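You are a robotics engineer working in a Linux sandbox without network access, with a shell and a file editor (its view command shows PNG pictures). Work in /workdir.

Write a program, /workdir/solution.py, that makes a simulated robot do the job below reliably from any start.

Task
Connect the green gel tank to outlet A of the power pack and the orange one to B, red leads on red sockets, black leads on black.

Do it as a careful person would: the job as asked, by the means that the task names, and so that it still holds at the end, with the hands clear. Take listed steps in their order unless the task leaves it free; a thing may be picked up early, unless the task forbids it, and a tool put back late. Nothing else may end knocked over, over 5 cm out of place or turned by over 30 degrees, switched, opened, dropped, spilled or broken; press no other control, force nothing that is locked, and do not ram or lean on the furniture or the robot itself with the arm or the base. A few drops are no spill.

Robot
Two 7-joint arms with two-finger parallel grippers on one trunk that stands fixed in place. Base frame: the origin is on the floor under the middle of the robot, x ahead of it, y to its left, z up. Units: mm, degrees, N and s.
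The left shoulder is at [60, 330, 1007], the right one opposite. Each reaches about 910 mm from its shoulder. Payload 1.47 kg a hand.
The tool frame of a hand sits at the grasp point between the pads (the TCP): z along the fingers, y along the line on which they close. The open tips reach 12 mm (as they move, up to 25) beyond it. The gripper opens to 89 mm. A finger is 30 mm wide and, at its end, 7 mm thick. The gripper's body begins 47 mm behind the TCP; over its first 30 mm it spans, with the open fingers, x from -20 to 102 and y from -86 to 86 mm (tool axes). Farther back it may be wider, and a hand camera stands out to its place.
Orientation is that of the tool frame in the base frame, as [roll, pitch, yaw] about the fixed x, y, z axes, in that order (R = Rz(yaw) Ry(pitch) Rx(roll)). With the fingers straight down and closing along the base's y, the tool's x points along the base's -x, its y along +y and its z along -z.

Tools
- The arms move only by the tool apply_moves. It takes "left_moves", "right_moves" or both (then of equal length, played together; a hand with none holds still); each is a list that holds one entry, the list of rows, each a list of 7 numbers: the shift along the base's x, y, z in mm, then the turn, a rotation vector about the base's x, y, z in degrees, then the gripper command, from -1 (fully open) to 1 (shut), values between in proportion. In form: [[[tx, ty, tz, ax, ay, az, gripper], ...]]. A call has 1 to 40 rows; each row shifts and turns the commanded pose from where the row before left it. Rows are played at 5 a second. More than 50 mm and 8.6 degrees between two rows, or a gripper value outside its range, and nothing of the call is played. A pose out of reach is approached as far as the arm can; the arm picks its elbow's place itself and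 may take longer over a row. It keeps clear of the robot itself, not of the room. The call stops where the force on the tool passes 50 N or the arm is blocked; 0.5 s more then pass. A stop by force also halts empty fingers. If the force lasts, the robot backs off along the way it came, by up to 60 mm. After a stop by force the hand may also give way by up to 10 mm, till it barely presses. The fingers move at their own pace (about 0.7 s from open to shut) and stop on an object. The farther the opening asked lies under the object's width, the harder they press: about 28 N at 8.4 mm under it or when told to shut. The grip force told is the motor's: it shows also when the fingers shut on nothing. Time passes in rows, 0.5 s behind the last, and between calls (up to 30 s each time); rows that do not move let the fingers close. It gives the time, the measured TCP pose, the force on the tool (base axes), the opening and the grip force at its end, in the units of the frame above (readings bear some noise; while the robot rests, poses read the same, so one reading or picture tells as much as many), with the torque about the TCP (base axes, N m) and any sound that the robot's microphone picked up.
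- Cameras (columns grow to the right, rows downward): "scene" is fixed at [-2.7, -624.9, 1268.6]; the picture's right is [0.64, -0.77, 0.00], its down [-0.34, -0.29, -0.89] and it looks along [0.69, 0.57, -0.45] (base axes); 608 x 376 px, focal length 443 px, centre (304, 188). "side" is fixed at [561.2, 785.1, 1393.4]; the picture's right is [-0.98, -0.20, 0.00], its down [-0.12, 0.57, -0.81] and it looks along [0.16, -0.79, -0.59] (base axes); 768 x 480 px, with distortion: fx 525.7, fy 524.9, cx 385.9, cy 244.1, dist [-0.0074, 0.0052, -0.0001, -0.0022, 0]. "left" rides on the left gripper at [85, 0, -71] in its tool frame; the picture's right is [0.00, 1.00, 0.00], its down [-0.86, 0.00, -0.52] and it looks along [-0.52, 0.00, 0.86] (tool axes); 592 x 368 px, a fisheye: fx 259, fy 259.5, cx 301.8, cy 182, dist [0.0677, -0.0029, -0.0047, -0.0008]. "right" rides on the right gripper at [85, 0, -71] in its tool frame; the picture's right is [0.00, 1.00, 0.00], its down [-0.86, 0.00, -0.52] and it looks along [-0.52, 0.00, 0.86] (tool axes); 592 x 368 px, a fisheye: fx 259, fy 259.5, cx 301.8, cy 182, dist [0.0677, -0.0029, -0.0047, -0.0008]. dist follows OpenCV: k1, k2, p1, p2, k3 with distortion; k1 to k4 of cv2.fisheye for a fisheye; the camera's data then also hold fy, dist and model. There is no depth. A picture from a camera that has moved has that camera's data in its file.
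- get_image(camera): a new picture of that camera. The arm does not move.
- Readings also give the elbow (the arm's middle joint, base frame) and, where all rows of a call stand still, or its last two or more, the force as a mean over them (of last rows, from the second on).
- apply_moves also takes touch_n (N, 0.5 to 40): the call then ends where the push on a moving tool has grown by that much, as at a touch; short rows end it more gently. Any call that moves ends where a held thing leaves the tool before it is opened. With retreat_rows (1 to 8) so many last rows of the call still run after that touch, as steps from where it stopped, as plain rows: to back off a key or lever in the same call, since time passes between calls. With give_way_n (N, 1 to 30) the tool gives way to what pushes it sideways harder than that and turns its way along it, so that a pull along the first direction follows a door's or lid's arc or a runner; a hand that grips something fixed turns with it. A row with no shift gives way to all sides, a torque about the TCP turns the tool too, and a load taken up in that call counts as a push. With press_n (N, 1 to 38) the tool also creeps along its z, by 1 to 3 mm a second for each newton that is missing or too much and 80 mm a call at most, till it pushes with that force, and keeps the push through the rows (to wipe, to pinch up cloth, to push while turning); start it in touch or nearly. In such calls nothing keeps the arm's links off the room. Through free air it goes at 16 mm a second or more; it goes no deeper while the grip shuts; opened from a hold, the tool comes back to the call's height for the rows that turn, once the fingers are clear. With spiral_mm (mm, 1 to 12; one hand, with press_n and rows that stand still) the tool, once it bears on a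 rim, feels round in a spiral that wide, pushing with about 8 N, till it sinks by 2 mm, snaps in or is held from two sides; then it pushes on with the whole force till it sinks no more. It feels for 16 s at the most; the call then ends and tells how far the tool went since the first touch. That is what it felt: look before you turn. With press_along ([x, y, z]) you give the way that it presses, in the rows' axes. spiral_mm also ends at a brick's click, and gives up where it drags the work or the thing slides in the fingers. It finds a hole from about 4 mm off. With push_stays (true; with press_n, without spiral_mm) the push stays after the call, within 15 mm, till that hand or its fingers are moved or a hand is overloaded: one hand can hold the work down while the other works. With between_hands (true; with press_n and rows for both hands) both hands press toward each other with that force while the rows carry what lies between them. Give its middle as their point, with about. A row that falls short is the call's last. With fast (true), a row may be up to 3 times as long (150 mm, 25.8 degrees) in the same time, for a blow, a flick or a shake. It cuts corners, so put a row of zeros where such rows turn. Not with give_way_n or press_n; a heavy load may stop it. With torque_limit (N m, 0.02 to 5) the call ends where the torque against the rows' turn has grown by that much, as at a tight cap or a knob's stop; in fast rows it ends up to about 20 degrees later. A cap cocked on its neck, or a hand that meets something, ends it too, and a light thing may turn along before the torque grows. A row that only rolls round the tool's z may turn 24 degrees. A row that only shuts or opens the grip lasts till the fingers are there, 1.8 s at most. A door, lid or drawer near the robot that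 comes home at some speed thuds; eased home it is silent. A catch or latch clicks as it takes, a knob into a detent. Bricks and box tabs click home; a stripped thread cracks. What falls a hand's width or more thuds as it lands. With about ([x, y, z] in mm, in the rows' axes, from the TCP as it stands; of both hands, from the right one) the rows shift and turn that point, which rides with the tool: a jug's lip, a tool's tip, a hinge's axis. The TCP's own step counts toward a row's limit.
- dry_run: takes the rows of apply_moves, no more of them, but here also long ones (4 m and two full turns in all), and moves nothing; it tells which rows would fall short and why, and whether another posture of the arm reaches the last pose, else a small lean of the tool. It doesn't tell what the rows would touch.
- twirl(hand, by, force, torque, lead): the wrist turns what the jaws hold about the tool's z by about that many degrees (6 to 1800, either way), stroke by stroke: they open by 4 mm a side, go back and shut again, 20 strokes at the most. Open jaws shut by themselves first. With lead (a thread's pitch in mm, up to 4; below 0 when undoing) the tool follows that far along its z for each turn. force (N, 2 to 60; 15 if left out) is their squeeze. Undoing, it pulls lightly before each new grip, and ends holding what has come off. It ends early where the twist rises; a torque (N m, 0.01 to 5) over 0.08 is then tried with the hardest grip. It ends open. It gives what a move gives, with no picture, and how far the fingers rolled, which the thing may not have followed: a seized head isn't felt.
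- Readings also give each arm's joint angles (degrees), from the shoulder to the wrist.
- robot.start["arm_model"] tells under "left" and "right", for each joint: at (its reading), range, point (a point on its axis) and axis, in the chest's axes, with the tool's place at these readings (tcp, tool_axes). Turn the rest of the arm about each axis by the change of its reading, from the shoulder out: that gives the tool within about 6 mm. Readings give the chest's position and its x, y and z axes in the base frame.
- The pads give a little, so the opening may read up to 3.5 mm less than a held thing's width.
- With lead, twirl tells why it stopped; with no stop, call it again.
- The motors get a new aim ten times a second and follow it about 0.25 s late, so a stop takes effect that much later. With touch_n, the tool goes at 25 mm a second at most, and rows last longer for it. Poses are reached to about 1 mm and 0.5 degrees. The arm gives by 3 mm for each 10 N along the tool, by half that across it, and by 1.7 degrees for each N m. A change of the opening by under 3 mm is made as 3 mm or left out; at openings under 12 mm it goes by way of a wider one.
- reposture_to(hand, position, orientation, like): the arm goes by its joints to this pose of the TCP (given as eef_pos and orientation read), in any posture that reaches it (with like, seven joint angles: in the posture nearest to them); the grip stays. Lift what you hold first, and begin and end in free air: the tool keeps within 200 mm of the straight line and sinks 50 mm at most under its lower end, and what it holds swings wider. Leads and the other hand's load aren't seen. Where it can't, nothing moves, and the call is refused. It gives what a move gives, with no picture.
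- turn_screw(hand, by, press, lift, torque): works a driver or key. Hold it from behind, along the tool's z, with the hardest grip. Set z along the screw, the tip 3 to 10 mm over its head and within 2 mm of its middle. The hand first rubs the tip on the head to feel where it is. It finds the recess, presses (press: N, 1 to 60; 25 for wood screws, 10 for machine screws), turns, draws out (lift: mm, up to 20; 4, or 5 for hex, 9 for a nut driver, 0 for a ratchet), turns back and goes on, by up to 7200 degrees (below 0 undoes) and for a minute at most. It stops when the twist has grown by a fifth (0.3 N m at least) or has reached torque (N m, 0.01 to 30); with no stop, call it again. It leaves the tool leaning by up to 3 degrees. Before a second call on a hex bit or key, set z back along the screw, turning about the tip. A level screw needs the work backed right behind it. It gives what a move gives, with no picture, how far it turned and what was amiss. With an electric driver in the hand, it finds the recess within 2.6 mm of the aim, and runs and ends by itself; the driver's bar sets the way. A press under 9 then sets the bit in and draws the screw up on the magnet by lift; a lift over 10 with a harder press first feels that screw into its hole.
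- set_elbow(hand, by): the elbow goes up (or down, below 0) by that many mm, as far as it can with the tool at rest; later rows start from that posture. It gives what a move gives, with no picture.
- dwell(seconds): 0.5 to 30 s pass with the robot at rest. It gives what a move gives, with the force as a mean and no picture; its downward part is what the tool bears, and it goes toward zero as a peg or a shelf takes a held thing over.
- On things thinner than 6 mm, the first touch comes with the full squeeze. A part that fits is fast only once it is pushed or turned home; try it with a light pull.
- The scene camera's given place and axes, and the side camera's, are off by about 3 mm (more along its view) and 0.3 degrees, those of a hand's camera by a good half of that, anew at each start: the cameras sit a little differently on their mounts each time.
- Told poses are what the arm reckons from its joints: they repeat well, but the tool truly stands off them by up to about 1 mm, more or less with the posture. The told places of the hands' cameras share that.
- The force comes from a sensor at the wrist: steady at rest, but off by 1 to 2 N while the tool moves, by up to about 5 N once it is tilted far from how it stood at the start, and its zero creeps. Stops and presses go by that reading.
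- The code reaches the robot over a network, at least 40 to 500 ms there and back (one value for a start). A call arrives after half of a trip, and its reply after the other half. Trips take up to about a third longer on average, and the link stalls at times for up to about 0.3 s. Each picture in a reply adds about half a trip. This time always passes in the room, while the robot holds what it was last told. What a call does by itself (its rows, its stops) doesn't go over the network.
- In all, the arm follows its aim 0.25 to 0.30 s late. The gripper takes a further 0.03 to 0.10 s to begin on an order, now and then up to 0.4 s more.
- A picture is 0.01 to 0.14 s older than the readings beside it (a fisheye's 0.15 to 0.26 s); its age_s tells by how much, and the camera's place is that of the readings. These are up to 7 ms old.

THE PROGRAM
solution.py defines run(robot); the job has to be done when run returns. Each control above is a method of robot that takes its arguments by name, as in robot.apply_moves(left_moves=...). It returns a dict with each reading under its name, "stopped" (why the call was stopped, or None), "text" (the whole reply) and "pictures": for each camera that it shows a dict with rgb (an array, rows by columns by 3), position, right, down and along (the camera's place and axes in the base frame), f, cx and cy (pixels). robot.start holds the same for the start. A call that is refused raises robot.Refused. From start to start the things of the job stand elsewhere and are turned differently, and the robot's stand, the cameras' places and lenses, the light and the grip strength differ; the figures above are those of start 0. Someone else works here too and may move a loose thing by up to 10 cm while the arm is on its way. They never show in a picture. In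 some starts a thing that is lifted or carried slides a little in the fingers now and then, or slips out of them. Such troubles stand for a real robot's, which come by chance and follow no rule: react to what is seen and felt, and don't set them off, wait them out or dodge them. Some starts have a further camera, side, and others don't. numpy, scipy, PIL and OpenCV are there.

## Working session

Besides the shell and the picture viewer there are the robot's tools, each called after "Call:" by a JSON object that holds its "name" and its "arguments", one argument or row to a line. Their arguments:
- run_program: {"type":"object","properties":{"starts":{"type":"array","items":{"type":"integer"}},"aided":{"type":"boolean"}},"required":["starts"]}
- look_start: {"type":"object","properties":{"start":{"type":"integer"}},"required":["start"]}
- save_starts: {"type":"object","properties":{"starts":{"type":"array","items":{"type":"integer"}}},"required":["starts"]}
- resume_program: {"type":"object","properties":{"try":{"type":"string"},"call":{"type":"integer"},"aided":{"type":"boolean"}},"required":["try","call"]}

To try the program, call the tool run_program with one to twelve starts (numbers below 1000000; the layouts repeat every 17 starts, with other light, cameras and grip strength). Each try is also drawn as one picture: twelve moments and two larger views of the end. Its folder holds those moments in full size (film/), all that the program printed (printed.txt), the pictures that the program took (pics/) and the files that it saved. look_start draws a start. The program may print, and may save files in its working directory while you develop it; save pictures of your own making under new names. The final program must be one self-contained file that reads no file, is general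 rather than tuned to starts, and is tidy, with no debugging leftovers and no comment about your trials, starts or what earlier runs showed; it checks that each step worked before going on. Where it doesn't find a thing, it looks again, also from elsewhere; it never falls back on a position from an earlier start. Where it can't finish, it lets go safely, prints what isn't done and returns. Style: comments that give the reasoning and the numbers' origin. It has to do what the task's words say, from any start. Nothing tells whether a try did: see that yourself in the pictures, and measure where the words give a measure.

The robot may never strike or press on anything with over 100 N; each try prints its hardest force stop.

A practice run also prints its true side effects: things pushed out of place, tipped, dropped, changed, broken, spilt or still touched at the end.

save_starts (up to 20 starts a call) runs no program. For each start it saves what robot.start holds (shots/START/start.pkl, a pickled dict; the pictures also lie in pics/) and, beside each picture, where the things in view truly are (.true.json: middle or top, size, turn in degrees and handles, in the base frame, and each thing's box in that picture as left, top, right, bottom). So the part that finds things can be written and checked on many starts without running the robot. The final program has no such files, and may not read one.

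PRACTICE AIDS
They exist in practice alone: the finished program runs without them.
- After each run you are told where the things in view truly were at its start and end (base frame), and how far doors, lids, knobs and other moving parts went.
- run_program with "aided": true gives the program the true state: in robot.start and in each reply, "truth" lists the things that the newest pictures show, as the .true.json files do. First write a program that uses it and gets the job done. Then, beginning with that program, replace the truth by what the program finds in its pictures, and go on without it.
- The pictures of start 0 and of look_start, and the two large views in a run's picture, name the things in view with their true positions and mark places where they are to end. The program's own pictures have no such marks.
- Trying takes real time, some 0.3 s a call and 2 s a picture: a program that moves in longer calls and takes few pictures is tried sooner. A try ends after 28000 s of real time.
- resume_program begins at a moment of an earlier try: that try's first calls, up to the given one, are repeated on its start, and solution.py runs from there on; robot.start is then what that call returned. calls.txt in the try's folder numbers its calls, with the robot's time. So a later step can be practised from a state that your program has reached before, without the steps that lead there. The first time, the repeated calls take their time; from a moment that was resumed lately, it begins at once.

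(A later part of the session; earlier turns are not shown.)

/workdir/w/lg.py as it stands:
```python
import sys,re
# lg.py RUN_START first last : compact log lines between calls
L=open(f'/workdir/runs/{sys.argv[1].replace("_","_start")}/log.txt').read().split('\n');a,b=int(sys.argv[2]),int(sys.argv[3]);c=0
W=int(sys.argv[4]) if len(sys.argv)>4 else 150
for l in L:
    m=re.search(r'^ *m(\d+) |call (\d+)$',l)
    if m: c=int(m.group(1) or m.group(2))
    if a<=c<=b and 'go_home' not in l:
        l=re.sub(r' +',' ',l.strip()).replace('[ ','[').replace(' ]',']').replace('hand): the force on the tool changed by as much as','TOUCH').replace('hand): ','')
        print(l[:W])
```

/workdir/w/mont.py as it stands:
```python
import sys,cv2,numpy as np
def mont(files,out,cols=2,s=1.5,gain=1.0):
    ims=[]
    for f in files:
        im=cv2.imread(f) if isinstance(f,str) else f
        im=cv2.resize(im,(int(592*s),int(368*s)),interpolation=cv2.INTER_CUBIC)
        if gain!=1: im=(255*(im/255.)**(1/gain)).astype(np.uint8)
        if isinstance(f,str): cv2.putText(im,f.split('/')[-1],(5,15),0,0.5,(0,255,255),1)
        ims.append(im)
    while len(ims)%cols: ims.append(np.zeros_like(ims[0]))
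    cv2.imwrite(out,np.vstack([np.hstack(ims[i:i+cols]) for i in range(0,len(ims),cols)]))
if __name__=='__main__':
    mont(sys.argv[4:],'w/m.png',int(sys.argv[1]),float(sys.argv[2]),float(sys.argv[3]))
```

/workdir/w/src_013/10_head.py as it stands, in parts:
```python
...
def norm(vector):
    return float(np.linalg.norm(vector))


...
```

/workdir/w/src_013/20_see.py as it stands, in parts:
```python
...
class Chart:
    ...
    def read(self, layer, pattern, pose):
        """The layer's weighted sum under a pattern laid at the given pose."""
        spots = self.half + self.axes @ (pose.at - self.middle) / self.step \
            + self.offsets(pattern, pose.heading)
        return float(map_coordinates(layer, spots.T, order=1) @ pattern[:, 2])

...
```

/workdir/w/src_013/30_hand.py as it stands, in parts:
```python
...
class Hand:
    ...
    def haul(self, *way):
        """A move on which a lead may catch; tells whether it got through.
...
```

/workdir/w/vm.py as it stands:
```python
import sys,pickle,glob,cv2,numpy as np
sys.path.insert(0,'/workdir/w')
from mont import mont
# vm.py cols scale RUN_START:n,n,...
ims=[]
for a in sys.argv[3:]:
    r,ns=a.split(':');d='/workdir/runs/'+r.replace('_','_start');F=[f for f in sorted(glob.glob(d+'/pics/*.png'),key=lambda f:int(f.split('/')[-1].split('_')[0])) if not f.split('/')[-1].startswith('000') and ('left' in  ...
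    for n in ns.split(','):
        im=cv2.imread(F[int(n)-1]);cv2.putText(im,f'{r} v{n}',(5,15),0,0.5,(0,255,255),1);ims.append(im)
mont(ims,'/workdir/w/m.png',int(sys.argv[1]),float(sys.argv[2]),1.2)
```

```bash
cd /workdir && ls runs/013_start28 | head -20; sed -n 310,316p runs/013_start28/calls.txt | cut -c1-400; for r in 20 21 22 23 24 25 26 28 29 31 32 33; do python3 - $r <<'E'
import re,sys
L=open(f'/workdir/runs/013_start{sys.argv[1]}/log.txt').read().split('\n');out=[];tilt=None
for l in L:
    m=re.search(r'held truth centre in tool \[(.*?)\] tilt (\S+)',l)
    if m: c=[float(x) for x in m[1].split()];t=float(m[2]); tilt=t-90 if t>45 else t
    m=re.search(r'find_tip v(\d+) \[(.*?)\] (\d) -> \((\S+) \[(.*?)\] (\S+)\)',l)
    if m: out.append('%s%+.0f/%.1f/x%.0f/z%.0f'%('\n  G' if m[3]=='9' else '',tilt,float(m[6]),float(m[5].split()[0]),c[2]-float(m[5].split()[2])))
    if '< push_home' in l: out.append('OK' if 'True' in l else 'JAM')
o=' '.join(out).split('\n')
print(sys.argv[1],' |'.join(' '.join(x.split()[:2]+[y for y in x.split() if y in('OK','JAM')]) for x in o))
E
done
```

```text
calls.txt
film
film.png
log.txt
pics
printed.txt
solution.py
states.pkl
views.pkl
310 736.4 s apply_moves
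311 737.8 s apply_moves
312 739.2 s apply_moves
313 740.6 s apply_moves
314 742.0 s apply_moves
315 743.4 s apply_moves
316 745.0 s apply_moves
20  |G+0/9.5/x-36/z-0 +1/11.0/x-37/z-2 OK |G+0/10.5/x-38/z1 +0/11.5/x-39/z0 OK |G+0/9.8/x-37/z-0 +0/8.2/x-36/z-2 OK |G+0/9.2/x-36/z1 +0/10.8/x-37/z0 OK |G+1/9.5/x-36/z-0 +1/10.5/x-36/z0 OK |G+0/9.8/x-35/z1 +0/11.5/x-37/z1 OK |G+0/9.8/x-36/z-0 +0/10.8/x-37/z0 OK |G+0/9.5/x-35/z1 +0/10.5/x-36/z1 OK
21  |G+0/10.0/x-39/z-0 +0/10.5/x-39/z-3 OK |G+0/10.5/x-38/z0 +0/12.2/x-40/z-1 OK |G+0/9.8/x-38/z-1 +0/8.8/x-38/z-2 OK |G+0/9.2/x-37/z0 +0/10.8/x-38/z-0 OK |G+0/9.8/x-35/z-1 +1/11.0/x-35/z0 OK |G+5/7.2/x-29/z1 |G+0/9.8/x-34/z-0 +0/11.0/x-35/z0 OK |G+0/9.5/x-35/z-1 +1/10.8/x-36/z-0 OK |G+0/10.0/x-34/z-1 +0/10.8/x-34/z-0 OK
22  |G+0/13.5/x-41/z-1 +0/12.2/x-39/z-2 OK |G+0/9.5/x-39/z-1 +3/11.5/x-43/z-2 OK |G+0/10.0/x-39/z-1 +0/7.8/x-38/z-3 OK |G+0/9.2/x-39/z-0 +0/10.5/x-40/z-0 OK |G+0/9.2/x-38/z-1 +0/10.2/x-38/z0 OK |G+0/9.2/x-36/z0 +6/13.5/x-40/z1 JAM JAM |G+0/8.8/x-36/z-0 +1/10.5/x-38/z-1 OK |G+0/9.8/x-37/z-1 +0/10.8/x-38/z0 OK |G+0/9.0/x-36/z-0 +0/9.8/x-37/z-0 OK
23  |G+0/10.0/x-41/z0 +1/11.5/x-42/z-2 OK |G+0/9.8/x-40/z0 +0/10.8/x-41/z1 OK |G+0/9.8/x-41/z-0 +0/8.8/x-41/z-2 OK |G+0/9.0/x-40/z0 +0/11.2/x-42/z-0 OK |G+0/9.8/x-37/z0 +0/10.8/x-37/z-0 OK |G+0/9.2/x-38/z-0 +0/10.0/x-38/z-0 OK |G+0/9.5/x-37/z-0 +0/9.8/x-37/z-0 OK |G+0/9.2/x-36/z0 +0/9.8/x-36/z0 OK
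24  |G+1/10.8/x-35/z1 +1/10.0/x-34/z-1 OK |G+0/10.0/x-34/z2 +0/10.2/x-34/z1 OK |G+0/10.0/x-35/z0 +0/7.2/x-33/z-1 OK |G+1/9.8/x-35/z0 +0/10.2/x-36/z1 OK |G+0/10.0/x-36/z2 +0/10.5/x-36/z-0 OK |G+0/9.5/x-37/z1 +0/10.0/x-37/z1 OK |G+0/9.8/x-38/z1 +1/10.0/x-38/z-0 OK |G+0/9.5/x-36/z1 -1/12.2/x-38/z1 OK
25  |G+0/10.5/x-34/z-0 +1/11.0/x-34/z-1 |G+0/10.5/x-33/z0 +0/10.5/x-33/z-0 OK |G-14/8.5/x-31/z-0 -2/9.8/x-32/z0 OK |G+0/9.5/x-33/z-0 +0/7.8/x-32/z-1 OK |G+0/9.2/x-34/z-0 +0/10.5/x-35/z0 OK |G+0/9.0/x-34/z-0 +0/10.0/x-34/z-0 |G-25/1.5/x-36/z0 |G+0/9.5/x-34/z-0 +0/9.0/x-35/z0 OK |G+0/10.0/x-33/z1
26  |G+1/9.8/x-34/z1 +1/10.5/x-34/z0 OK |G+0/9.2/x-33/z1 +1/11.0/x-36/z0 |G-4/7.5/x-32/z-0 -4/8.2/x-33/z-0 |G+0/9.2/x-33/z1 +0/10.8/x-34/z1 |G+0/9.8/x-33/z2 -1/9.8/x-32/z3 OK |G+0/9.8/x-34/z1 +0/8.0/x-32/z0 OK |G+1/9.8/x-33/z2 +1/9.8/x-33/z1 |G+0/9.2/x-33/z1 +0/10.2/x-34/z1 |G-1/9.0/x-34/z2 -1/9.5/x-34/z1 |G+0/10.0/x-33/z1 +0/10.0/x-33/z1 OK |G+0/9.2/x-33/z2 +0/10.8/x-34/z1 OK |G+0/10.8/x-33/z2 +0/10.8/x-33/z1 OK |G+1/10.0/x-34/z2 +1/10.5/x-34/z0 OK |G+0/9.8/x-33/z2 +0/11.8/x-34/z2 OK
28  |G+0/10.2/x-38/z-0 +1/11.0/x-38/z-2 OK |G+0/9.8/x-37/z0 +4/13.5/x-43/z-2 JAM OK |G+0/9.5/x-37/z-1 +1/1.5/x-37/z-2 OK |G+0/9.2/x-36/z-1 +0/10.8/x-38/z-0 OK |G+0/9.5/x-37/z-0 +0/10.2/x-37/z1 OK |G-1/9.2/x-35/z-0 +5/13.0/x-42/z-1 JAM JAM |G+0/9.5/x-37/z-0 +7/13.8/x-42/z0 JAM JAM |G-1/9.2/x-37/z-0 -1/10.0/x-38/z0 OK |G+0/9.0/x-37/z-0 +0/11.0/x-38/z0 OK |G-4/8.0/x-34/z-0 +0/9.8/x-38/z-1 OK
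29  |G+0/10.0/x-32/z-1 +0/9.2/x-32/z-1 |G+0/10.2/x-32/z-1 +0/8.5/x-30/z-1 OK |G-18/8.5/x-28/z1 -1/9.2/x-29/z1 OK |G+0/8.2/x-32/z0 +1/10.5/x-33/z-1 OK |G-14/8.5/x-31/z-1 |G+0/10.0/x-32/z-1 +0/10.0/x-32/z-1 OK |G+0/9.5/x-38/z0 +1/10.8/x-39/z0 OK |G+0/9.5/x-37/z0 +0/9.8/x-38/z0 |G+0/9.0/x-38/z-0 +0/9.5/x-39/z-0 |G+0/9.2/x-39/z-0 +0/8.8/x-39/z-1 |G+0/9.5/x-39/z1 +0/9.5/x-39/z0 |G+1/9.2/x-40/z-0 +0/9.2/x-40/z-0 |G+0/9.8/x-38/z-0 +1/10.2/x-39/z0 OK |G-1/9.5/x-36/z0 |G+0/10.0/x-39/z1 +0/9.5/x-38/z-0 |G+0/9.2/x-39/z-0 +0/9.2/x-39/z-0 |G+0/9.5/x-40/z-0 +0/9.5/x-40/z-0 |G+0/1.5/x-28/z0
31  |G+0/10.0/x-36/z1 +0/10.8/x-36/z-0 |G-21/3.2/x-29/z-6 |G-22/8.5/x-33/z-0 +1/9.8/x-34/z0 OK |G+0/10.0/x-36/z0 +0/10.8/x-36/z0 OK |G+0/9.5/x-36/z0 +1/8.2/x-35/z-0 OK |G+0/9.8/x-36/z1 +0/10.5/x-37/z-0 OK |G+0/9.0/x-33/z1 +0/11.0/x-34/z2 OK |G+0/9.2/x-34/z0 +0/10.0/x-34/z1 OK |G+0/10.0/x-35/z1 +0/10.2/x-35/z1 OK |G+0/9.5/x-34/z1 +0/11.5/x-36/z0 OK
32  |G+0/10.2/x-38/z-1 +0/11.2/x-38/z-2 OK |G+1/11.5/x-39/z-1 +4/12.5/x-43/z-2 OK |G+0/10.0/x-39/z0 +1/8.5/x-39/z-2 OK |G+0/9.8/x-38/z-0 +2/12.8/x-42/z-1 OK |G+0/10.0/x-38/z-1 +0/10.0/x-38/z-0 |G+0/9.2/x-36/z-0 +0/9.8/x-37/z-1 OK |G+0/9.8/x-36/z-0 +1/10.8/x-37/z-0 OK |G+0/10.2/x-37/z-0 +3/9.8/x-40/z-1 OK
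33  |G+0/10.2/x-34/z-1 +0/10.8/x-34/z-2 OK |G+0/10.0/x-34/z0 +5/11.5/x-39/z-1 JAM OK |G+0/9.5/x-34/z-0 +3/9.8/x-36/z-2 OK |G+0/9.5/x-34/z0 +1/12.8/x-38/z-0 OK |G+0/9.2/x-36/z1 +0/10.0/x-35/z0 |G-16/9.0/x-34/z-3 |G+0/9.2/x-35/z0 +0/9.2/x-35/z-0 OK |G+0/9.5/x-35/z1 +3/11.2/x-38/z-1 OK
```

```bash
cd /workdir && python3 w/lg.py 013_29 36 43 170 | grep -v "find_tank\|find_pack"; python3 w/lg.py 013_29 186 232 190 | grep -v "find_tank\|find_pack\|barest\|^>\|^= find_plugs" | cut -c1-170
```

```text
m36 l t88 1 [555.6 257.3 767.2] F [-0.4 -0.1 0.3] w 11.2 J [2 25 1 120 29 38 -24]
m37 l t90 7 [570.8 270.3 809.8] F [-0.3 0.1 0.3] w 11.2 J [2 22 -1 117 26 45 -22]
v12 left (r [687 270 746] -64 90) (r [667 310 746] -64 90) (b [566 264 789] -93 90) (b [554 294 746] -93 90)
held truth centre in tool [-3.6 -0.2 21.4] tilt 90
= find_tip v12 [-35.5 0. 22.7] 9 -> (0.15 [-32.4 -0.2 22.7] 10.00)
< grasp True
> carry_to_tank left (green black False) call 38
m39 l t96 25 [721.7 186.7 923.9] F [-3.5 -1.3 0.1] w 11.2 J [-21 38 20 105 108 62 -149]
> approach left (green black False) call 39
m40 l t98 2 [720.3 188.6 924.] F [-3.4 -1.7 0.2] w 11.2 J [-21 38 20 105 108 63 -150]
m41 l t100 5 [721.3 188.3 877.9] F [-3.4 -1.5 0.2] w 11.2 J [-20 45 19 103 108 64 -154]
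v13 left (r [687 270 746] -65 88) (r [667 310 746] -64 90) (b [735 170 874] -125 0) (b [554 301 746] -92 90)
held truth centre in tool [-4.9 -0.9 22.1] tilt 0
= find_tip v13 [-32.4 -0.2 22.7] 8 -> (0.06 [-32.1 -1. 22.7] 9.25)
!! approach Trouble('the pin is not seen between the fingers') at 42
> recover left call 42
> put_down left call 42
m43 l t103 4 [720.9 188.1 910.7] F [-3.4 -1.5 0.1] w 11.2 J [-21 40 20 105 108 63 -151]
v33 left (r [738 249 749] -73 75) (r [590 165 834] 104 1) (b [629 40 780] 96 90) (b [740 165 834] -160 0)
< spot_plug ([578.7 73.5 746.2] -65.36 red 0.64 0.03 0)
m188 l t438 12 [567.9 95.7 860.9] F [0.3 0.3 -0.4] w 21.9 J [17 24 9 104 -5 52 -37]
v34 left (r [738 249 749] -73 75) (r [590 165 834] 104 1) (b [629 40 780] 96 90) (b [740 165 834] -160 0)
!! close_look Trouble('the plug is not where it was seen') at 189
m190 l t440 1 [567.9 96.2 860.9] F [0.5 0.3 -0.4] w 21.9 J [17 24 9 104 -5 52 -37]
m191 l t442 5 [567.2 95.6 910.9] F [0.6 0.4 -0.3] w 21.9 J [16 20 10 101 -4 60 -38]
m192 l t446 16 [542.7 307. 1030.2] F [0.5 -0.1 -0.5] w 21.9 J [0 -13 3 127 -1 46 4]
v35 left (r [738 249 749] -73 75) (r [590 165 834] 104 1) (b [629 40 780] 96 90) (b [740 165 834] -160 0)
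m194 l t455 5 [683.3 347.6 1028.8] F [0.5 -0.1 -0.4] w 21.9 J [-2 14 0 96 1 50 -2]
v36 left (r [738 249 749] -73 75) (r [590 165 834] 104 1) (b [629 40 780] 96 90) (b [740 165 834] -160 0)
< spot_plug ([734. 250.6 746.2] -168.07 red 0.97 0.00 0)
m196 l t465 25 [757.6 255.9 861.8] F [0.3 0.3 -0.5] w 21.9 J [-4 59 22 48 -19 76 -155]
v37 left (r [738 249 749] -73 75) (r [590 165 834] 104 1) (b [629 40 780] 96 90) (b [740 165 834] -160 0)
m198 l t468 5 [743.2 381.5 841.4] F [0.2 0.2 -0.3] w 21.9 J [-16 54 22 59 -19 70 -168]
v38 left (r [738 249 749] -73 75) (r [590 165 834] 104 1) (b [629 40 780] 96 90) (b [740 165 834] -160 0)
= fit_plug (v37 v38) ([737.2 248.9 746.2] -171.52 red 1.04 0.00 0) -> ([739.4 249.3 744.8] -171.39 red 1.04 0.00 11.81)
< close_look ([738. 249. 748.7] -171.39 red 1.04 0.00 11.81)
m200 l t472 5 [744.5 283.1 840.4] F [-1. 0.3 0.] w 21.9 J [-10 74 29 25 -6 91 -168]
m201 l t475 13 [737.3 262. 784.8] F [-0.9 0.5 0.3] w 21.9 J [-13 70 29 44 -6 78 -168]
m202 l t478 11 [734.7 255.2 770.8] F [-0.9 0.2 0.5] w 21.9 J [-13 69 29 47 -6 75 -167] TOUCH
m203 l t479 2 [735. 256.9 773.1] F [-0.9 0.5 0.2] w 21.9 J [-14 69 29 48 -6 74 -167]
m204 l t481 1 [735.1 257. 773.3] F [-0.9 0.4 -0.1] w 14.8 J [-14 69 29 48 -6 74 -167]
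m205 l t483 5 [735.1 255.5 769.8] F [-0.7 0.5 0.8] w 14.8 J [-13 70 29 46 -6 75 -167] TOUCH
m206 l t484 1 [735. 255.5 769.7] F [-0.9 0.4 -0.1] w 12.1 J [-13 70 29 46 -6 75 -167]
m207 l t486 7 [726.2 269.9 814.7] F [-0.6 0.5 -0.1] w 12.1 J [-16 63 30 53 -5 76 -167]
v39 left (r [729 263 794] -77 76) (r [590 165 834] 104 1) (b [629 40 780] 96 90) (b [740 165 834] -160 0)
held truth centre in tool [-5.8 -0. 20.5] tilt 76
= find_tip v39 [-35.5 0. 21.8] 9 -> (0.13 [-30.7 -0.6 21.9] 8.50)
< grasp True
m209 l t488 32 [745. 269.3 836.5] F [-0.7 0. -0.2] w 12.1 J [-8 75 29 23 -6 92 -167]
!! carry_to_pack Trouble('a pose is out of reach') at 209
m210 l t492 8 [720.4 272.4 909.8] F [-1.3 0.1 -0.5] w 12.1 J [-16 57 31 46 -4 88 -165]
m211 l t497 22 [660.7 334.3 910.1] F [1.1 -0.2 -0.8] w 12.1 J [19 22 -15 102 -21 48 21]
m212 l t502 11 [740.7 335. 840.] F [-0.1 -0.2 -0.3] w 12.1 J [2 51 -3 63 3 66 -2]
= haul left ([720.1 271.5 910.2] None) ([661.1 335. 910.2] (0 11.81 20.00)) ([741.1 335. 840.2] (0 0 0)) -> True
m213 l t505 5 [741. 335.1 789.1] F [-0.2 -0.1 -0.1] w 12.1 J [1 54 -3 65 3 61 -2]
m214 l t511 14 [611.5 334.5 785.4] F [0.3 0. -0.3] w 12.1 J [4 30 -6 109 4 42 -3]
m215 l t513 6 [611.7 334.8 767.9] F [-0.2 -0.1 -0.3] w 12.1 J [4 32 -5 109 4 40 -4] TOUCH
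m216 l t514 1 [611.5 335.5 767.8] F [-0.2 0. -0.3] w 21.6 J [4 32 -5 109 4 39 -4]
m217 l t516 5 [610.8 334.9 817.] F [0.2 0.3 -0.1] w 21.6 J [5 26 -6 108 4 46 -3]
m218 l t519 10 [544.6 308.4 1030.8] F [0.2 -0.2 -0.1] w 21.6 J [8 -13 -4 127 -3 47 5]
v40 left (r [607 336 746] 83 90) (r [590 165 834] 104 0) (b [629 40 780] 96 90) (b [740 165 834] -160 0)
< spot_plug ([575.7 81.1 746.2] -73.98 red 0.75 0.01 0)
m220 l t526 13 [569.2 105.3 860.7] F [0.4 -0.1 -0.1] w 21.6 J [20 23 4 105 -2 52 -49]
v41 left (r [607 336 746] 83 90) (r [590 165 834] 104 0) (b [629 40 780] 96 90) (b [740 165 834] -160 0)
!! close_look Trouble('the plug is not where it was seen') at 221
m222 l t528 1 [569.2 105.8 860.9] F [0.4 0. -0.2] w 21.6 J [20 23 4 105 -2 52 -49]
m223 l t530 5 [568.8 105.8 911.9] F [0.1 0.4 -0.3] w 21.6 J [20 19 5 101 -2 59 -49]
m224 l t534 17 [542.3 308.1 1030.2] F [0. 0.1 -0.4] w 21.6 J [4 -14 -1 127 -2 46 4]
v42 left (r [607 336 746] 83 90) (r [590 165 834] 104 0) (b [629 40 780] 96 90) (b [740 165 834] -160 0)
< spot_plug ([577.1 81. 746.2] -73.68 red 0.74 0.02 0)
m226 l t541 13 [569.8 104.4 860.5] F [-0.3 0.3 0.] w 21.6 J [18 23 7 105 -3 52 -47]
v43 left (r [607 336 746] 83 90) (r [590 165 834] 104 0) (b [629 40 780] 96 90) (b [740 165 834] -160 0)
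!! close_look Trouble('the plug is not where it was seen') at 227
m228 l t543 1 [569.9 104.9 860.8] F [-0.3 0.2 0.1] w 21.6 J [18 23 7 105 -3 52 -47]
m229 l t545 5 [569.4 105.3 911.] F [0.1 0. -0.1] w 21.6 J [17 20 8 101 -3 60 -48]
m230 l t549 17 [542.3 308. 1030.5] F [0.1 -0.2 0.1] w 21.6 J [2 -14 1 128 -1 46 4]
v44 left (r [607 336 746] 83 90) (r [590 165 834] 104 0) (b [629 40 780] 96 90) (b [740 165 834] -160 0)
< spot_plug ([607.8 336.9 746.2] -8.56 red 1.09 0.00 0)
m232 l t554 6 [583.4 340.8 860.3] F [-0.2 0.2 0.1] w 21.6 J [3 18 -4 113 2 50 -11]
v45 left (r [607 336 746] 83 90) (r [590 165 834] 104 0) (b [629 40 780] 96 90) (b [740 165 834] -160 0)
```

```bash
cd /workdir && python3 w/vm.py 3 0.9 013_29:13,33,35,36,40,42
```

```text
(no output)
```

View /workdir/w/m.png

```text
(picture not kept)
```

```bash
cd /workdir && python3 w/lg.py 013_29 615 645 190 | grep -v "find_tank\|find_pack\|barest\|^>\|^= find_plugs" | cut -c1-190; for r in 20 21 22 23 24 25 26 28 29 31 32 33; do echo -n "$r: "; grep -c "= haul.*False" runs/013_start$r/log.txt | tr '\n' ' '; done
```

```text
m615 r t1589 7 [656. -407.3 813.7] F [0.2 1.9 -0.5] w 10.9 J [-6 35 -2 94 2 51 -73]
v117 right (r [634 -2 780] -84 90) (b [761 -209 834] -40 0) (b [634 -359 769] -158 63) (r [654 -413 790] -26 89) (r [612 -194 835] -31 0)
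held truth centre in tool [-6. -0.1 24.] tilt 89
= find_tip v117 [-35.5 0. 23.6] 9 -> (0.14 [-36. -0.4 23.6] 9.50)
< grasp True
m617 r t1593 17 [789.2 -330.7 930.6] F [0.5 4.6 -0.8] w 11.2 J [10 32 -9 100 28 3 -22]
m618 r t1594 3 [789.1 -329.6 931.] F [0.2 4.2 -1.1] w 11.2 J [11 32 -9 100 28 3 -22] TOUCH
m619 r t1596 2 [783.1 -338.9 924.9] F [0.4 5. -1.] w 11.2 J [8 32 -6 102 28 2 -24]
m620 r t1597 4 [784. -337.9 925.7] F [0.2 3.7 -0.9] w 11.2 J [8 32 -7 102 28 2 -24] TOUCH
m621 r t1598 2 [782.2 -350. 925.7] F [0.6 5.3 -0.4] w 11.2 J [6 31 -5 102 28 2 -26]
= haul right ([809.1 -331.3 940.2] None) ([809.1 -331.3 1110.2] None) ([599.1 -276.3 1080.2] None) -> False
m622 r t1600 5 [759.3 -311.8 950.2] F [0.5 4.5 -1.] w 11.2 J [16 26 -13 108 26 3 -19]
m623 r t1601 20 [759.9 -309.3 951.7] F [0.8 4.9 -0.8] w 11.2 J [17 26 -14 108 26 3 -18] TOUCH
m624 r t1602 2 [767. -301.1 955.] F [1.1 4.4 -0.4] w 11.2 J [19 27 -16 106 25 4 -16]
m625 r t1603 19 [767.9 -297.7 955.2] F [1.6 5.5 -0.4] w 11.2 J [19 27 -15 105 25 4 -17] TOUCH
m626 r t1604 2 [772.6 -287.7 954.7] F [1.2 5.4 0.] w 11.2 J [24 29 -20 104 23 4 -12]
m627 r t1605 18 [773.8 -285.3 954.9] F [1.3 5.4 0.] w 11.2 J [24 29 -20 104 23 5 -12] TOUCH
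m628 r t1606 2 [785.6 -286.8 953.9] F [1.4 5. -0.4] w 11.2 J [21 30 -18 100 24 6 -14]
m629 r t1607 17 [786.7 -284.8 954.7] F [1.6 5.7 -0.1] w 11.2 J [21 31 -18 100 24 6 -13] TOUCH
m630 r t1609 2 [789.1 -273.3 959.1] F [1.1 4.7 -0.3] w 11.2 J [24 31 -20 99 23 7 -11]
= haul right ([839.1 -131.3 940.2] None) ([839.1 -131.3 1110.2] None) ([599.1 -276.3 1080.2] None) -> False
m631 r t1610 4 [763.9 -254.9 950.5] F [1. 5. -0.5] w 11.2 J [29 28 -23 106 22 4 -8]
m632 r t1611 24 [764.1 -251.8 951.8] F [0.8 4.3 -0.3] w 11.2 J [29 28 -22 106 22 3 -8] TOUCH
m633 r t1612 2 [760.8 -263.2 954.6] F [1.2 4.5 -0.3] w 11.2 J [28 27 -22 107 22 4 -9]
m634 r t1613 24 [761.5 -259.2 955.9] F [1. 4.6 -0.2] w 11.2 J [28 27 -22 106 22 4 -9] TOUCH
m635 r t1615 2 [751.1 -255.7 960.7] F [1. 5.4 -0.2] w 11.2 J [31 25 -24 109 21 4 -8]
m636 r t1616 23 [751.1 -255.8 961.2] F [1.5 4.7 -0.4] w 11.2 J [32 26 -25 109 21 4 -7] TOUCH
m637 r t1617 2 [758.6 -265.2 957.5] F [0.5 5.3 -1.5] w 11.2 J [28 26 -22 107 21 4 -9]
= haul right ([539.1 -331.3 940.2] None) ([539.1 -331.3 1110.2] None) ([599.1 -276.3 1080.2] None) -> False
m638 r t1618 3 [741. -248.5 950.8] F [1.4 4.6 -0.4] w 11.2 J [33 25 -25 111 21 2 -6]
!! carry_to_pack Trouble('the lead stays caught') at 638
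m639 r t1619 1 [740.8 -251.2 950.2] F [0.4 1.8 -2.] w 11.2 J [34 25 -27 111 20 2 -6] TOUCH
m640 r t1620 2 [737.4 -258.4 945.7] F [0.6 3.1 -0.4] w 11.2 J [28 24 -20 113 22 0 -10]
= haul right ([741. -248.5 950.8] None) ([689.1 -326.3 910.2] (0 20 0.00)) ([769.1 -326.3 840.2] (0 0 0)) -> False
m641 r t1623 7 [737.7 -258.7 945.7] F [1.4 0.7 -0.7] w 11.2 J [16 51 -23 47 18 84 -1]
m642 r t1625 38 [737.7 -258.7 908.6] F [1.1 0.6 -1.] w 11.2 J [18 50 -23 55 18 78 -1] TOUCH
m643 r t1626 1 [737.7 -258.6 908.5] F [-0.4 0.6 -1.4] w 21.2 J [18 50 -23 55 18 78 -1] thud
m644 r t1628 5 [737.4 -258.8 958.5] F [-0.1 0.9 -1.5] w 21.6 J [15 51 -22 45 17 86 0]
m645 r t1631 8 [551.7 -336.4 1030.7] F [0.5 1.3 -0.8] w 21.6 J [28 -13 -27 126 -9 46 6]
v118 right (b [761 -209 834] -39 0) (b [744 -212 825] -162 36) (r [687 -329 746] -113 90) (r [612 -194 835] -31 0)
< spot_plug ([689.5 -328.6 746.2] -23.88 red 1.01 0.00 0)
20: 1 21: 0 22: 0 23: 0 24: 1 25: 0 26: 0 28: 1 29: 5 31: 0 32: 1 33: 0 
```

```bash
cd /workdir && python3 - <<'E'
import re,glob,numpy as np
for r in (20,21,22,23,24,25,26,28,29,31,32,33):
    L=open(f'/workdir/runs/013_start{r}/log.txt').read().split('\n')
    out={}
    for h in 'lr':
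        F=[];P=[]
        for l in L:
            m=re.match(r' *m(\d+) (\w) t\d+ \d+ \[(.*?)\] F \[(.*?)\]',l)
            if m and m[2]==h: P.append(np.array(m[3].split(),float));F.append(np.array(m[4].split(),float))
        F=np.array(F);P=np.array(P);n=np.linalg.norm(F,axis=1)
        ok=(np.linalg.norm(np.diff(P,axis=0),axis=1)<70)&(n[1:]<6)&(n[:-1]<6)
        d=np.linalg.norm(np.diff(F,axis=0),axis=1)[ok]
        out[h]='%s med %.2f p80 %.2f'%(h,np.median(d),np.percentile(d,80))
    print(r,out['l'],out['r'])
E
for r in 20 24 28 32; do grep -B7 "= haul.*False" runs/013_start$r/log.txt | cut -c1-130 | sed 's/  */ /g'; echo; done
```

```text
20 l med 0.41 p80 0.96 r med 0.50 p80 1.40
21 l med 0.46 p80 0.94 r med 0.56 p80 1.44
22 l med 0.55 p80 0.99 r med 0.45 p80 1.37
23 l med 0.46 p80 0.92 r med 0.36 p80 1.02
24 l med 0.50 p80 1.86 r med 0.51 p80 0.98
25 l med 0.55 p80 1.09 r med 0.51 p80 1.01
26 l med 0.51 p80 0.88 r med 0.57 p80 1.39
28 l med 0.57 p80 1.17 r med 0.51 p80 1.06
29 l med 0.46 p80 0.75 r med 0.41 p80 0.79
31 l med 0.33 p80 0.68 r med 0.54 p80 1.31
32 l med 0.45 p80 1.03 r med 0.73 p80 2.08
33 l med 0.44 p80 0.83 r med 0.54 p80 0.88
 = find_tip v17 [-35.5 0. 19.7] 9 -> (0.15 [-38.2 -0.9 19.7] 10.50)
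 < grasp True
 > carry_to_pack left (green red True) call 67
 m68 l t144 12 [781.5 346.5 930.3] F [-0.1 0. -0.1] w 11.3 J [-12 31 9 103 -20 1 14] 
 m69 l t145 3 [801.2 347.2 940.2] F [ 0.1 0. -0.2] w 11.3 J [-11 33 9 97 -20 6 14] 
 m70 l t148 18 [801.1 345.2 986.8] F [ 0. -0.9 -1.1] w 11.3 J [-14 30 14 95 -17 11 10] TOUCH 
 m71 l t149 2 [799.6 337.6 978.8] F [-0.1 0.1 0.2] w 11.3 J [-12 30 12 96 -18 10 12] 
 = haul left ([801.4 346.2 940.6] None) ([ 801.4 346.2 1110.6] None) ([ 591.4 291.2 1080.6] None) -> False

 = find_tip v17 [-35.5 0. 19.2] 9 -> (0.16 [-33.9 0.2 19.2] 10.00)
 < grasp True
 > carry_to_pack left (green red True) call 68
 m69 l t159 14 [745.7 386.8 932.1] F [ 0. 0. -0.2] w 11.2 J [ -7 25 5 111 28 0 -31] 
 m70 l t161 3 [765.7 387. 940.1] F [-0.1 0.2 -0.4] w 11.2 J [ -4 27 2 106 26 3 -28] 
 m71 l t163 18 [764.8 386.7 978.9] F [-0.1 -1.2 -1.2] w 11.2 J [ -1 24 -3 105 24 7 -24] TOUCH 
 m72 l t164 2 [765.4 376.6 973.2] F [ 0.1 0. -0.2] w 11.2 J [ 0 24 -3 105 23 6 -24] 
 = haul left ([765.6 387.1 941.2] None) ([ 765.6 387.1 1111.2] None) ([ 555.6 332.1 1081.2] None) -> False

 = find_tip v17 [-35.5 0. 18.8] 9 -> (0.13 [-36.6 -0.2 18.8] 9.75)
 < grasp True
 > carry_to_pack left (green red True) call 70
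 m71 l t162 15 [784.7 289.5 930.4] F [-1.4 0.5 0.3] w 11.2 J [ 15 32 -12 102 16 2 -8] 
 m72 l t163 3 [804.5 289.7 940. ] F [-1.9 0.3 -0.1] w 11.2 J [ 14 34 -11 96 15 5 -7] 
 m73 l t166 18 [804.9 288.7 974. ] F [-1.3 -0.2 -0.5] w 11.2 J [ 17 32 -15 95 14 10 -5] TOUCH 
 m74 l t167 2 [813.4 283.4 967.9] F [-1.3 0.4 0.5] w 11.2 J [ 16 34 -14 92 14 10 -6] 
 = haul left ([805.1 289.6 940.3] None) ([ 805.1 289.6 1110.3] None) ([ 595.1 234.6 1080.3] None) -> False

 = find_tip v17 [-35.5 0. 20. ] 9 -> (0.16 [-39.1 -0.3 20. ] 11.50)
 < grasp True
 > carry_to_pack left (green red True) call 69
 m70 l t144 13 [750.7 277.9 930.9] F [ 0. -0.2 -0.2] w 11.2 J [ 18 26 -13 111 10 -1 -2] 
 m71 l t146 3 [771.2 278.3 938.9] F [-0.3 -0.5 -0.9] w 11.2 J [ 18 29 -13 106 11 2 -2] 
 m72 l t149 18 [771.2 277.1 984.8] F [-0.1 -1.1 -1.5] w 11.2 J [ 20 25 -16 104 9 8 -1] TOUCH 
 m73 l t150 2 [774.4 269.9 976.6] F [-0.1 0. -0.6] w 11.2 J [ 20 26 -16 103 9 7 0] 
 = haul left ([771.1 278. 940.2] None) ([ 771.1 278. 1110.2] None) ([ 561.1 223. 1080.2] None) -> False
```

```bash
cd /workdir && python3 w/lg.py 013_29 567 616 190 | grep "^m" | cut -c1-100 | awk 'NR%2==0'; python3 w/vm.py 3 0.9 013_29:110,114,116,117,118,119
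```

```text
m569 r t1496 7 [622.6 -461.6 861.9] F [-0.4 1.3 -1.2] w 22.4 J [-13 27 0 99 0 55 -11]
m573 r t1503 5 [652.3 -463.1 839.8] F [-0.2 1.1 -1.3] w 22.4 J [-12 34 -1 91 0 55 -9]
m575 r t1509 10 [652.1 -464.2 765.5] F [-0.2 0.8 -1.2] w 22.4 J [-12 41 0 93 1 46 -10] TOUCH
m577 r t1513 7 [667.2 -465.6 810.4] F [-0.3 0.9 -1.6] w 12.1 J [-12 39 -1 88 0 53 -9]
m580 r t1521 2 [603.1 -210.9 929.6] F [-0.5 1.3 -1.9] w 12.1 J [-49 27 42 131 105 64 -159]
m583 r t1525 3 [604.5 -215.7 870.9] F [-0.4 1.4 -1.5] w 12.1 J [-46 37 37 127 102 63 -165]
m585 r t1530 5 [600.2 -211.3 866.8] F [-0.3 1.1 -1.6] w 12.1 J [-46 38 37 128 104 64 -167]
m587 r t1533 2 [600.8 -211.4 859.9] F [-0.5 1.4 -1.8] w 12.1 J [-45 39 36 127 103 64 -167]
m589 r t1536 3 [601.2 -209.9 852.3] F [-2.2 0.5 4.1] w 12.1 J [-45 40 36 127 103 63 -168]
m591 r t1539 3 [601.1 -209.7 847.9] F [1.7 2.1 5.4] w 12.1 J [-44 40 36 127 104 63 -169]
m593 r t1542 3 [601.4 -209.9 846.8] F [-2.6 0.4 10.3] w 12.1 J [-44 41 36 126 103 64 -168]
m595 r t1545 3 [601.3 -209.9 842.8] F [1.8 3.4 11.7] w 12.1 J [-44 42 35 126 103 63 -169] snap
m597 r t1548 3 [601.1 -210. 842.7] F [0.5 -0.5 -3.2] w 12.1 J [-44 42 35 126 102 64 -169]
m599 r t1551 5 [575.6 -246.2 847.] F [-0.3 1.5 -1.5] w 21.6 J [-48 38 33 130 98 68 -167]
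m601 r t1560 20 [551.8 -335.6 1030.2] F [-0.2 1.1 -1.4] w 21.6 J [-69 -26 60 124 32 53 -24]
m606 r t1572 5 [519.1 -391.9 840.9] F [-0.4 1.1 -1.6] w 21.6 J [-4 9 -4 128 1 42 -72]
m609 r t1579 13 [649.6 -421.1 778.8] F [-0.3 0.7 -1.5] w 21.2 J [-7 38 -2 96 2 46 -74]
m611 r t1582 2 [649.2 -421.3 771.4] F [-0.3 0.8 -1.5] w 21.2 J [-7 38 -2 97 2 45 -74]
m613 r t1585 7 [649.5 -421.4 769.3] F [-0.9 0.9 -0.3] w 15.6 J [-7 39 -2 96 2 45 -74] TOUCH
m615 r t1589 7 [656. -407.3 813.7] F [0.2 1.9 -0.5] w 10.9 J [-6 35 -2 94 2 51 -73]
```

View /workdir/w/m.png

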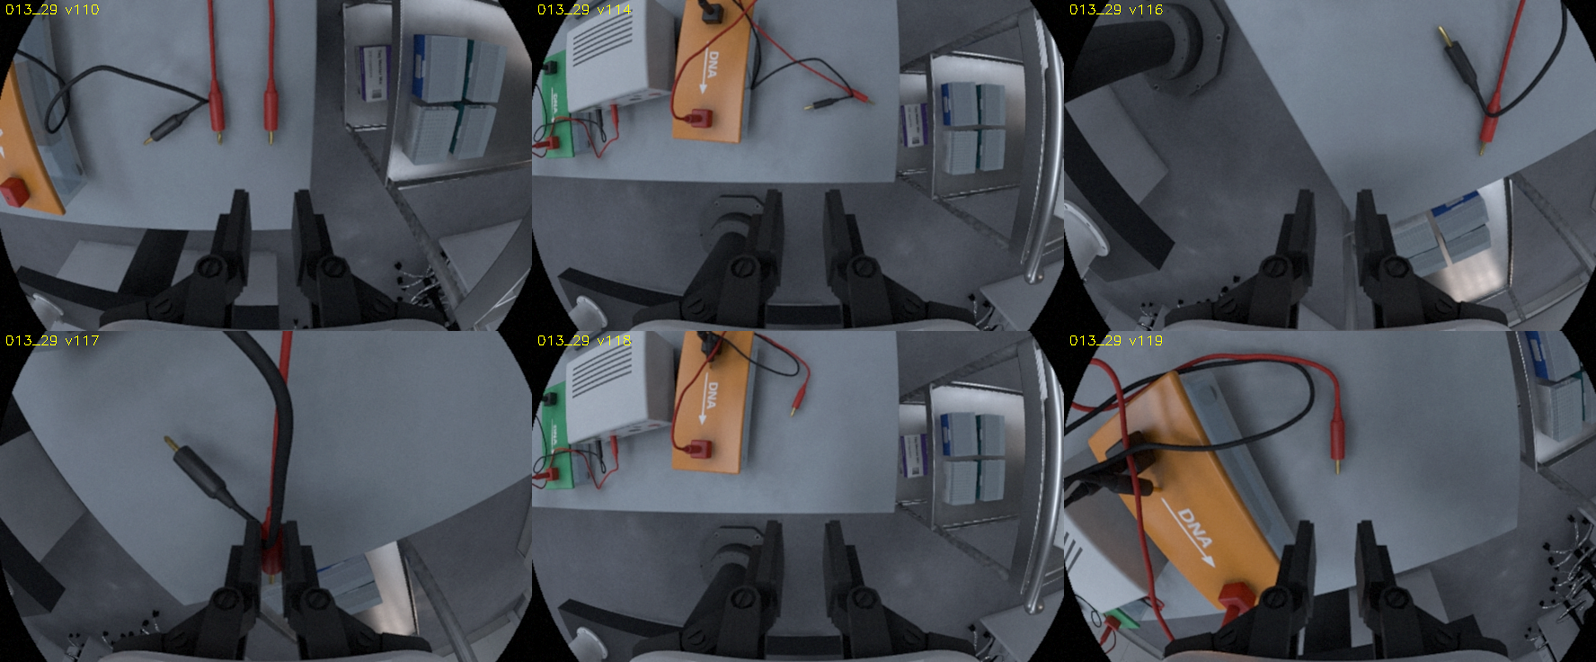

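```bash
cd /workdir && f() { python3 w/lg.py $1 $2 $3 200 | grep "^m\|^v\|fit_plug\|< close\|find_tip\|!!\|held" | sed 's/ J \[[^]]*\]//' | cut -c1-175; }; f 013_25 362 373; echo; f 013_31 60 90 | grep -v "^v"; python3 w/vm.py 4 0.68 013_25:66,67,68,59 013_31:18,19,20,21 013_31:22,23,24,25
```

```text
m362 r t812 6 [547.3 -405.2 861.4] F [-0.6 0.2 -0.1] w 21.7
v67 right (b [616 -324 754] -139 64) (b [601 -375 746] 122 90) (r [570 -399 746] 106 90) (r [570 -200 835] -35 0)
m364 r t815 5 [580.4 -530.3 841.] F [-0.6 0.2 0.1] w 21.7
v68 right (b [616 -324 754] -139 64) (b [601 -375 746] 122 90) (r [570 -399 746] 106 90) (r [570 -200 835] -35 0)
= fit_plug (v67 v68) ([568.7 -399.1 746.1] 15.84 red 0.88 0.02 0) -> ([568.8 -399. 743.] 15.82 red 0.88 0.02 -7.60)
< close_look ([569.8 -398.7 746.1] 15.82 red 0.88 0.02 0)
m366 r t818 5 [576.1 -397. 840.6] F [-0.5 0.1 -0.1] w 21.7
m367 r t822 13 [576.5 -396.8 779.1] F [-0.6 0.2 0.1] w 21.7
m368 r t823 11 [576.2 -396.8 772.4] F [-0.5 -0.1 0.2] w 21.7 TOUCH
m369 r t824 2 [576.2 -397.1 775.4] F [-0.5 0. -0.1] w 21.7
m370 r t826 1 [576. -397. 775.4] F [-0.5 0.3 -0.2] w 15.6
m371 r t827 9 [576.3 -397.1 772.9] F [-1. -0.1 0.6] w 15.2 TOUCH
m372 r t828 1 [576.5 -396.3 775.3] F [-5.5 3. 15.9] w 0.0
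!! grasp Trouble('the fingers shut on no plug') at 372
m373 r t830 1 [575.8 -396.3 775.1] F [-0.7 0. 0.] w 22.0

m60 l t152 6 [587.9 328.5 861.7] F [0.1 -0.2 0.2] w 22.2
m62 l t155 5 [563.9 455.8 841.6] F [-0.1 -0.3 0.] w 22.2
= fit_plug (v19 v20) ([611.7 332.3 746.7] 10.25 red 0.69 0.10 0) -> ([610.6 332.2 745.7] 10.33 red 0.69 0.10 2.75)
< close_look ([610.9 332.3 746.7] 10.33 red 0.69 0.10 0)
m64 l t160 5 [617.4 332.6 840.9] F [0.2 -0.1 0.2] w 22.2
m65 l t163 13 [617.1 334.7 779.6] F [0.2 -0.1 0.] w 22.2
m66 l t165 10 [617.5 334.4 770.2] F [-0.1 -0.2 -0.1] w 22.2 TOUCH
m67 l t167 2 [616.8 333.7 773.6] F [0. 0.1 0.] w 22.2
m68 l t168 1 [616.9 333.7 773.5] F [0.1 0.1 0.] w 15.2
m69 l t170 7 [617.6 334. 765.5] F [0. -0.1 0.] w 15.2 TOUCH
m70 l t171 1 [617.5 334. 765.5] F [-0.1 0. 0.] w 11.3
m71 l t173 7 [632.5 337.2 811.] F [-0.1 -0.2 -0.3] w 10.9
held truth centre in tool [-4.6 0.7 13.7] tilt 69
= find_tip v21 [-35.5 0. 19.3] 9 -> (0.00 [-28.6 0.1 19.3] 3.25)
!! pick_up Trouble('the plug sits badly in the fingers') at 72
m73 l t179 10 [632.4 336.6 910.3] F [-0.2 -0.4 -0.5] w 10.9
m74 l t180 2 [644. 344.5 910.9] F [0.4 -0.3 -0.2] w 10.9
m75 l t186 11 [724. 345.7 840.1] F [0.4 -0.2 -0.2] w 10.9
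m76 l t188 5 [724.3 343.6 791.4] F [0. -0.3 0.] w 10.9
m77 l t194 14 [593.9 345.7 785.6] F [0.3 0. -0.2] w 10.9
m78 l t196 5 [593.7 345.9 765.4] F [0.2 0. 0.7] w 10.9 TOUCH
m79 l t198 1 [593.6 345.9 765.5] F [0.2 0.1 0.3] w 21.4
m80 l t200 5 [593.7 345.2 815.6] F [0.1 -0.3 -0.1] w 21.4
m81 l t202 10 [548.9 306.9 1030.3] F [0.3 -0.1 -0.2] w 21.4
m83 l t207 6 [551.1 329. 861.8] F [0. -0.1 0.] w 21.4
m85 l t210 5 [583.3 455. 841.7] F [-0.1 -0.1 -0.4] w 21.4
= fit_plug (v23 v24) ([572.7 322.5 746.7] -15.59 red 0.72 0.19 0) -> ([573.5 322.3 747.7] -15.61 red 0.72 0.19 -2.34)
< close_look ([573.1 322.4 746.7] -15.61 red 0.72 0.19 0)
m87 l t214 5 [579.7 319.7 840.8] F [-0.1 0.2 -0.5] w 21.4
m88 l t218 13 [579.2 322.1 779.8] F [0.1 -0.3 -0.3] w 21.4
m89 l t219 11 [579.8 321.1 776.6] F [0. -0.3 0.] w 21.4 TOUCH
!! grasp Trouble('the fingers did not come down beside the plug') at 89
m90 l t220 1 [579.8 321.2 776.7] F [0. -0.3 -0.1] w 21.4
```

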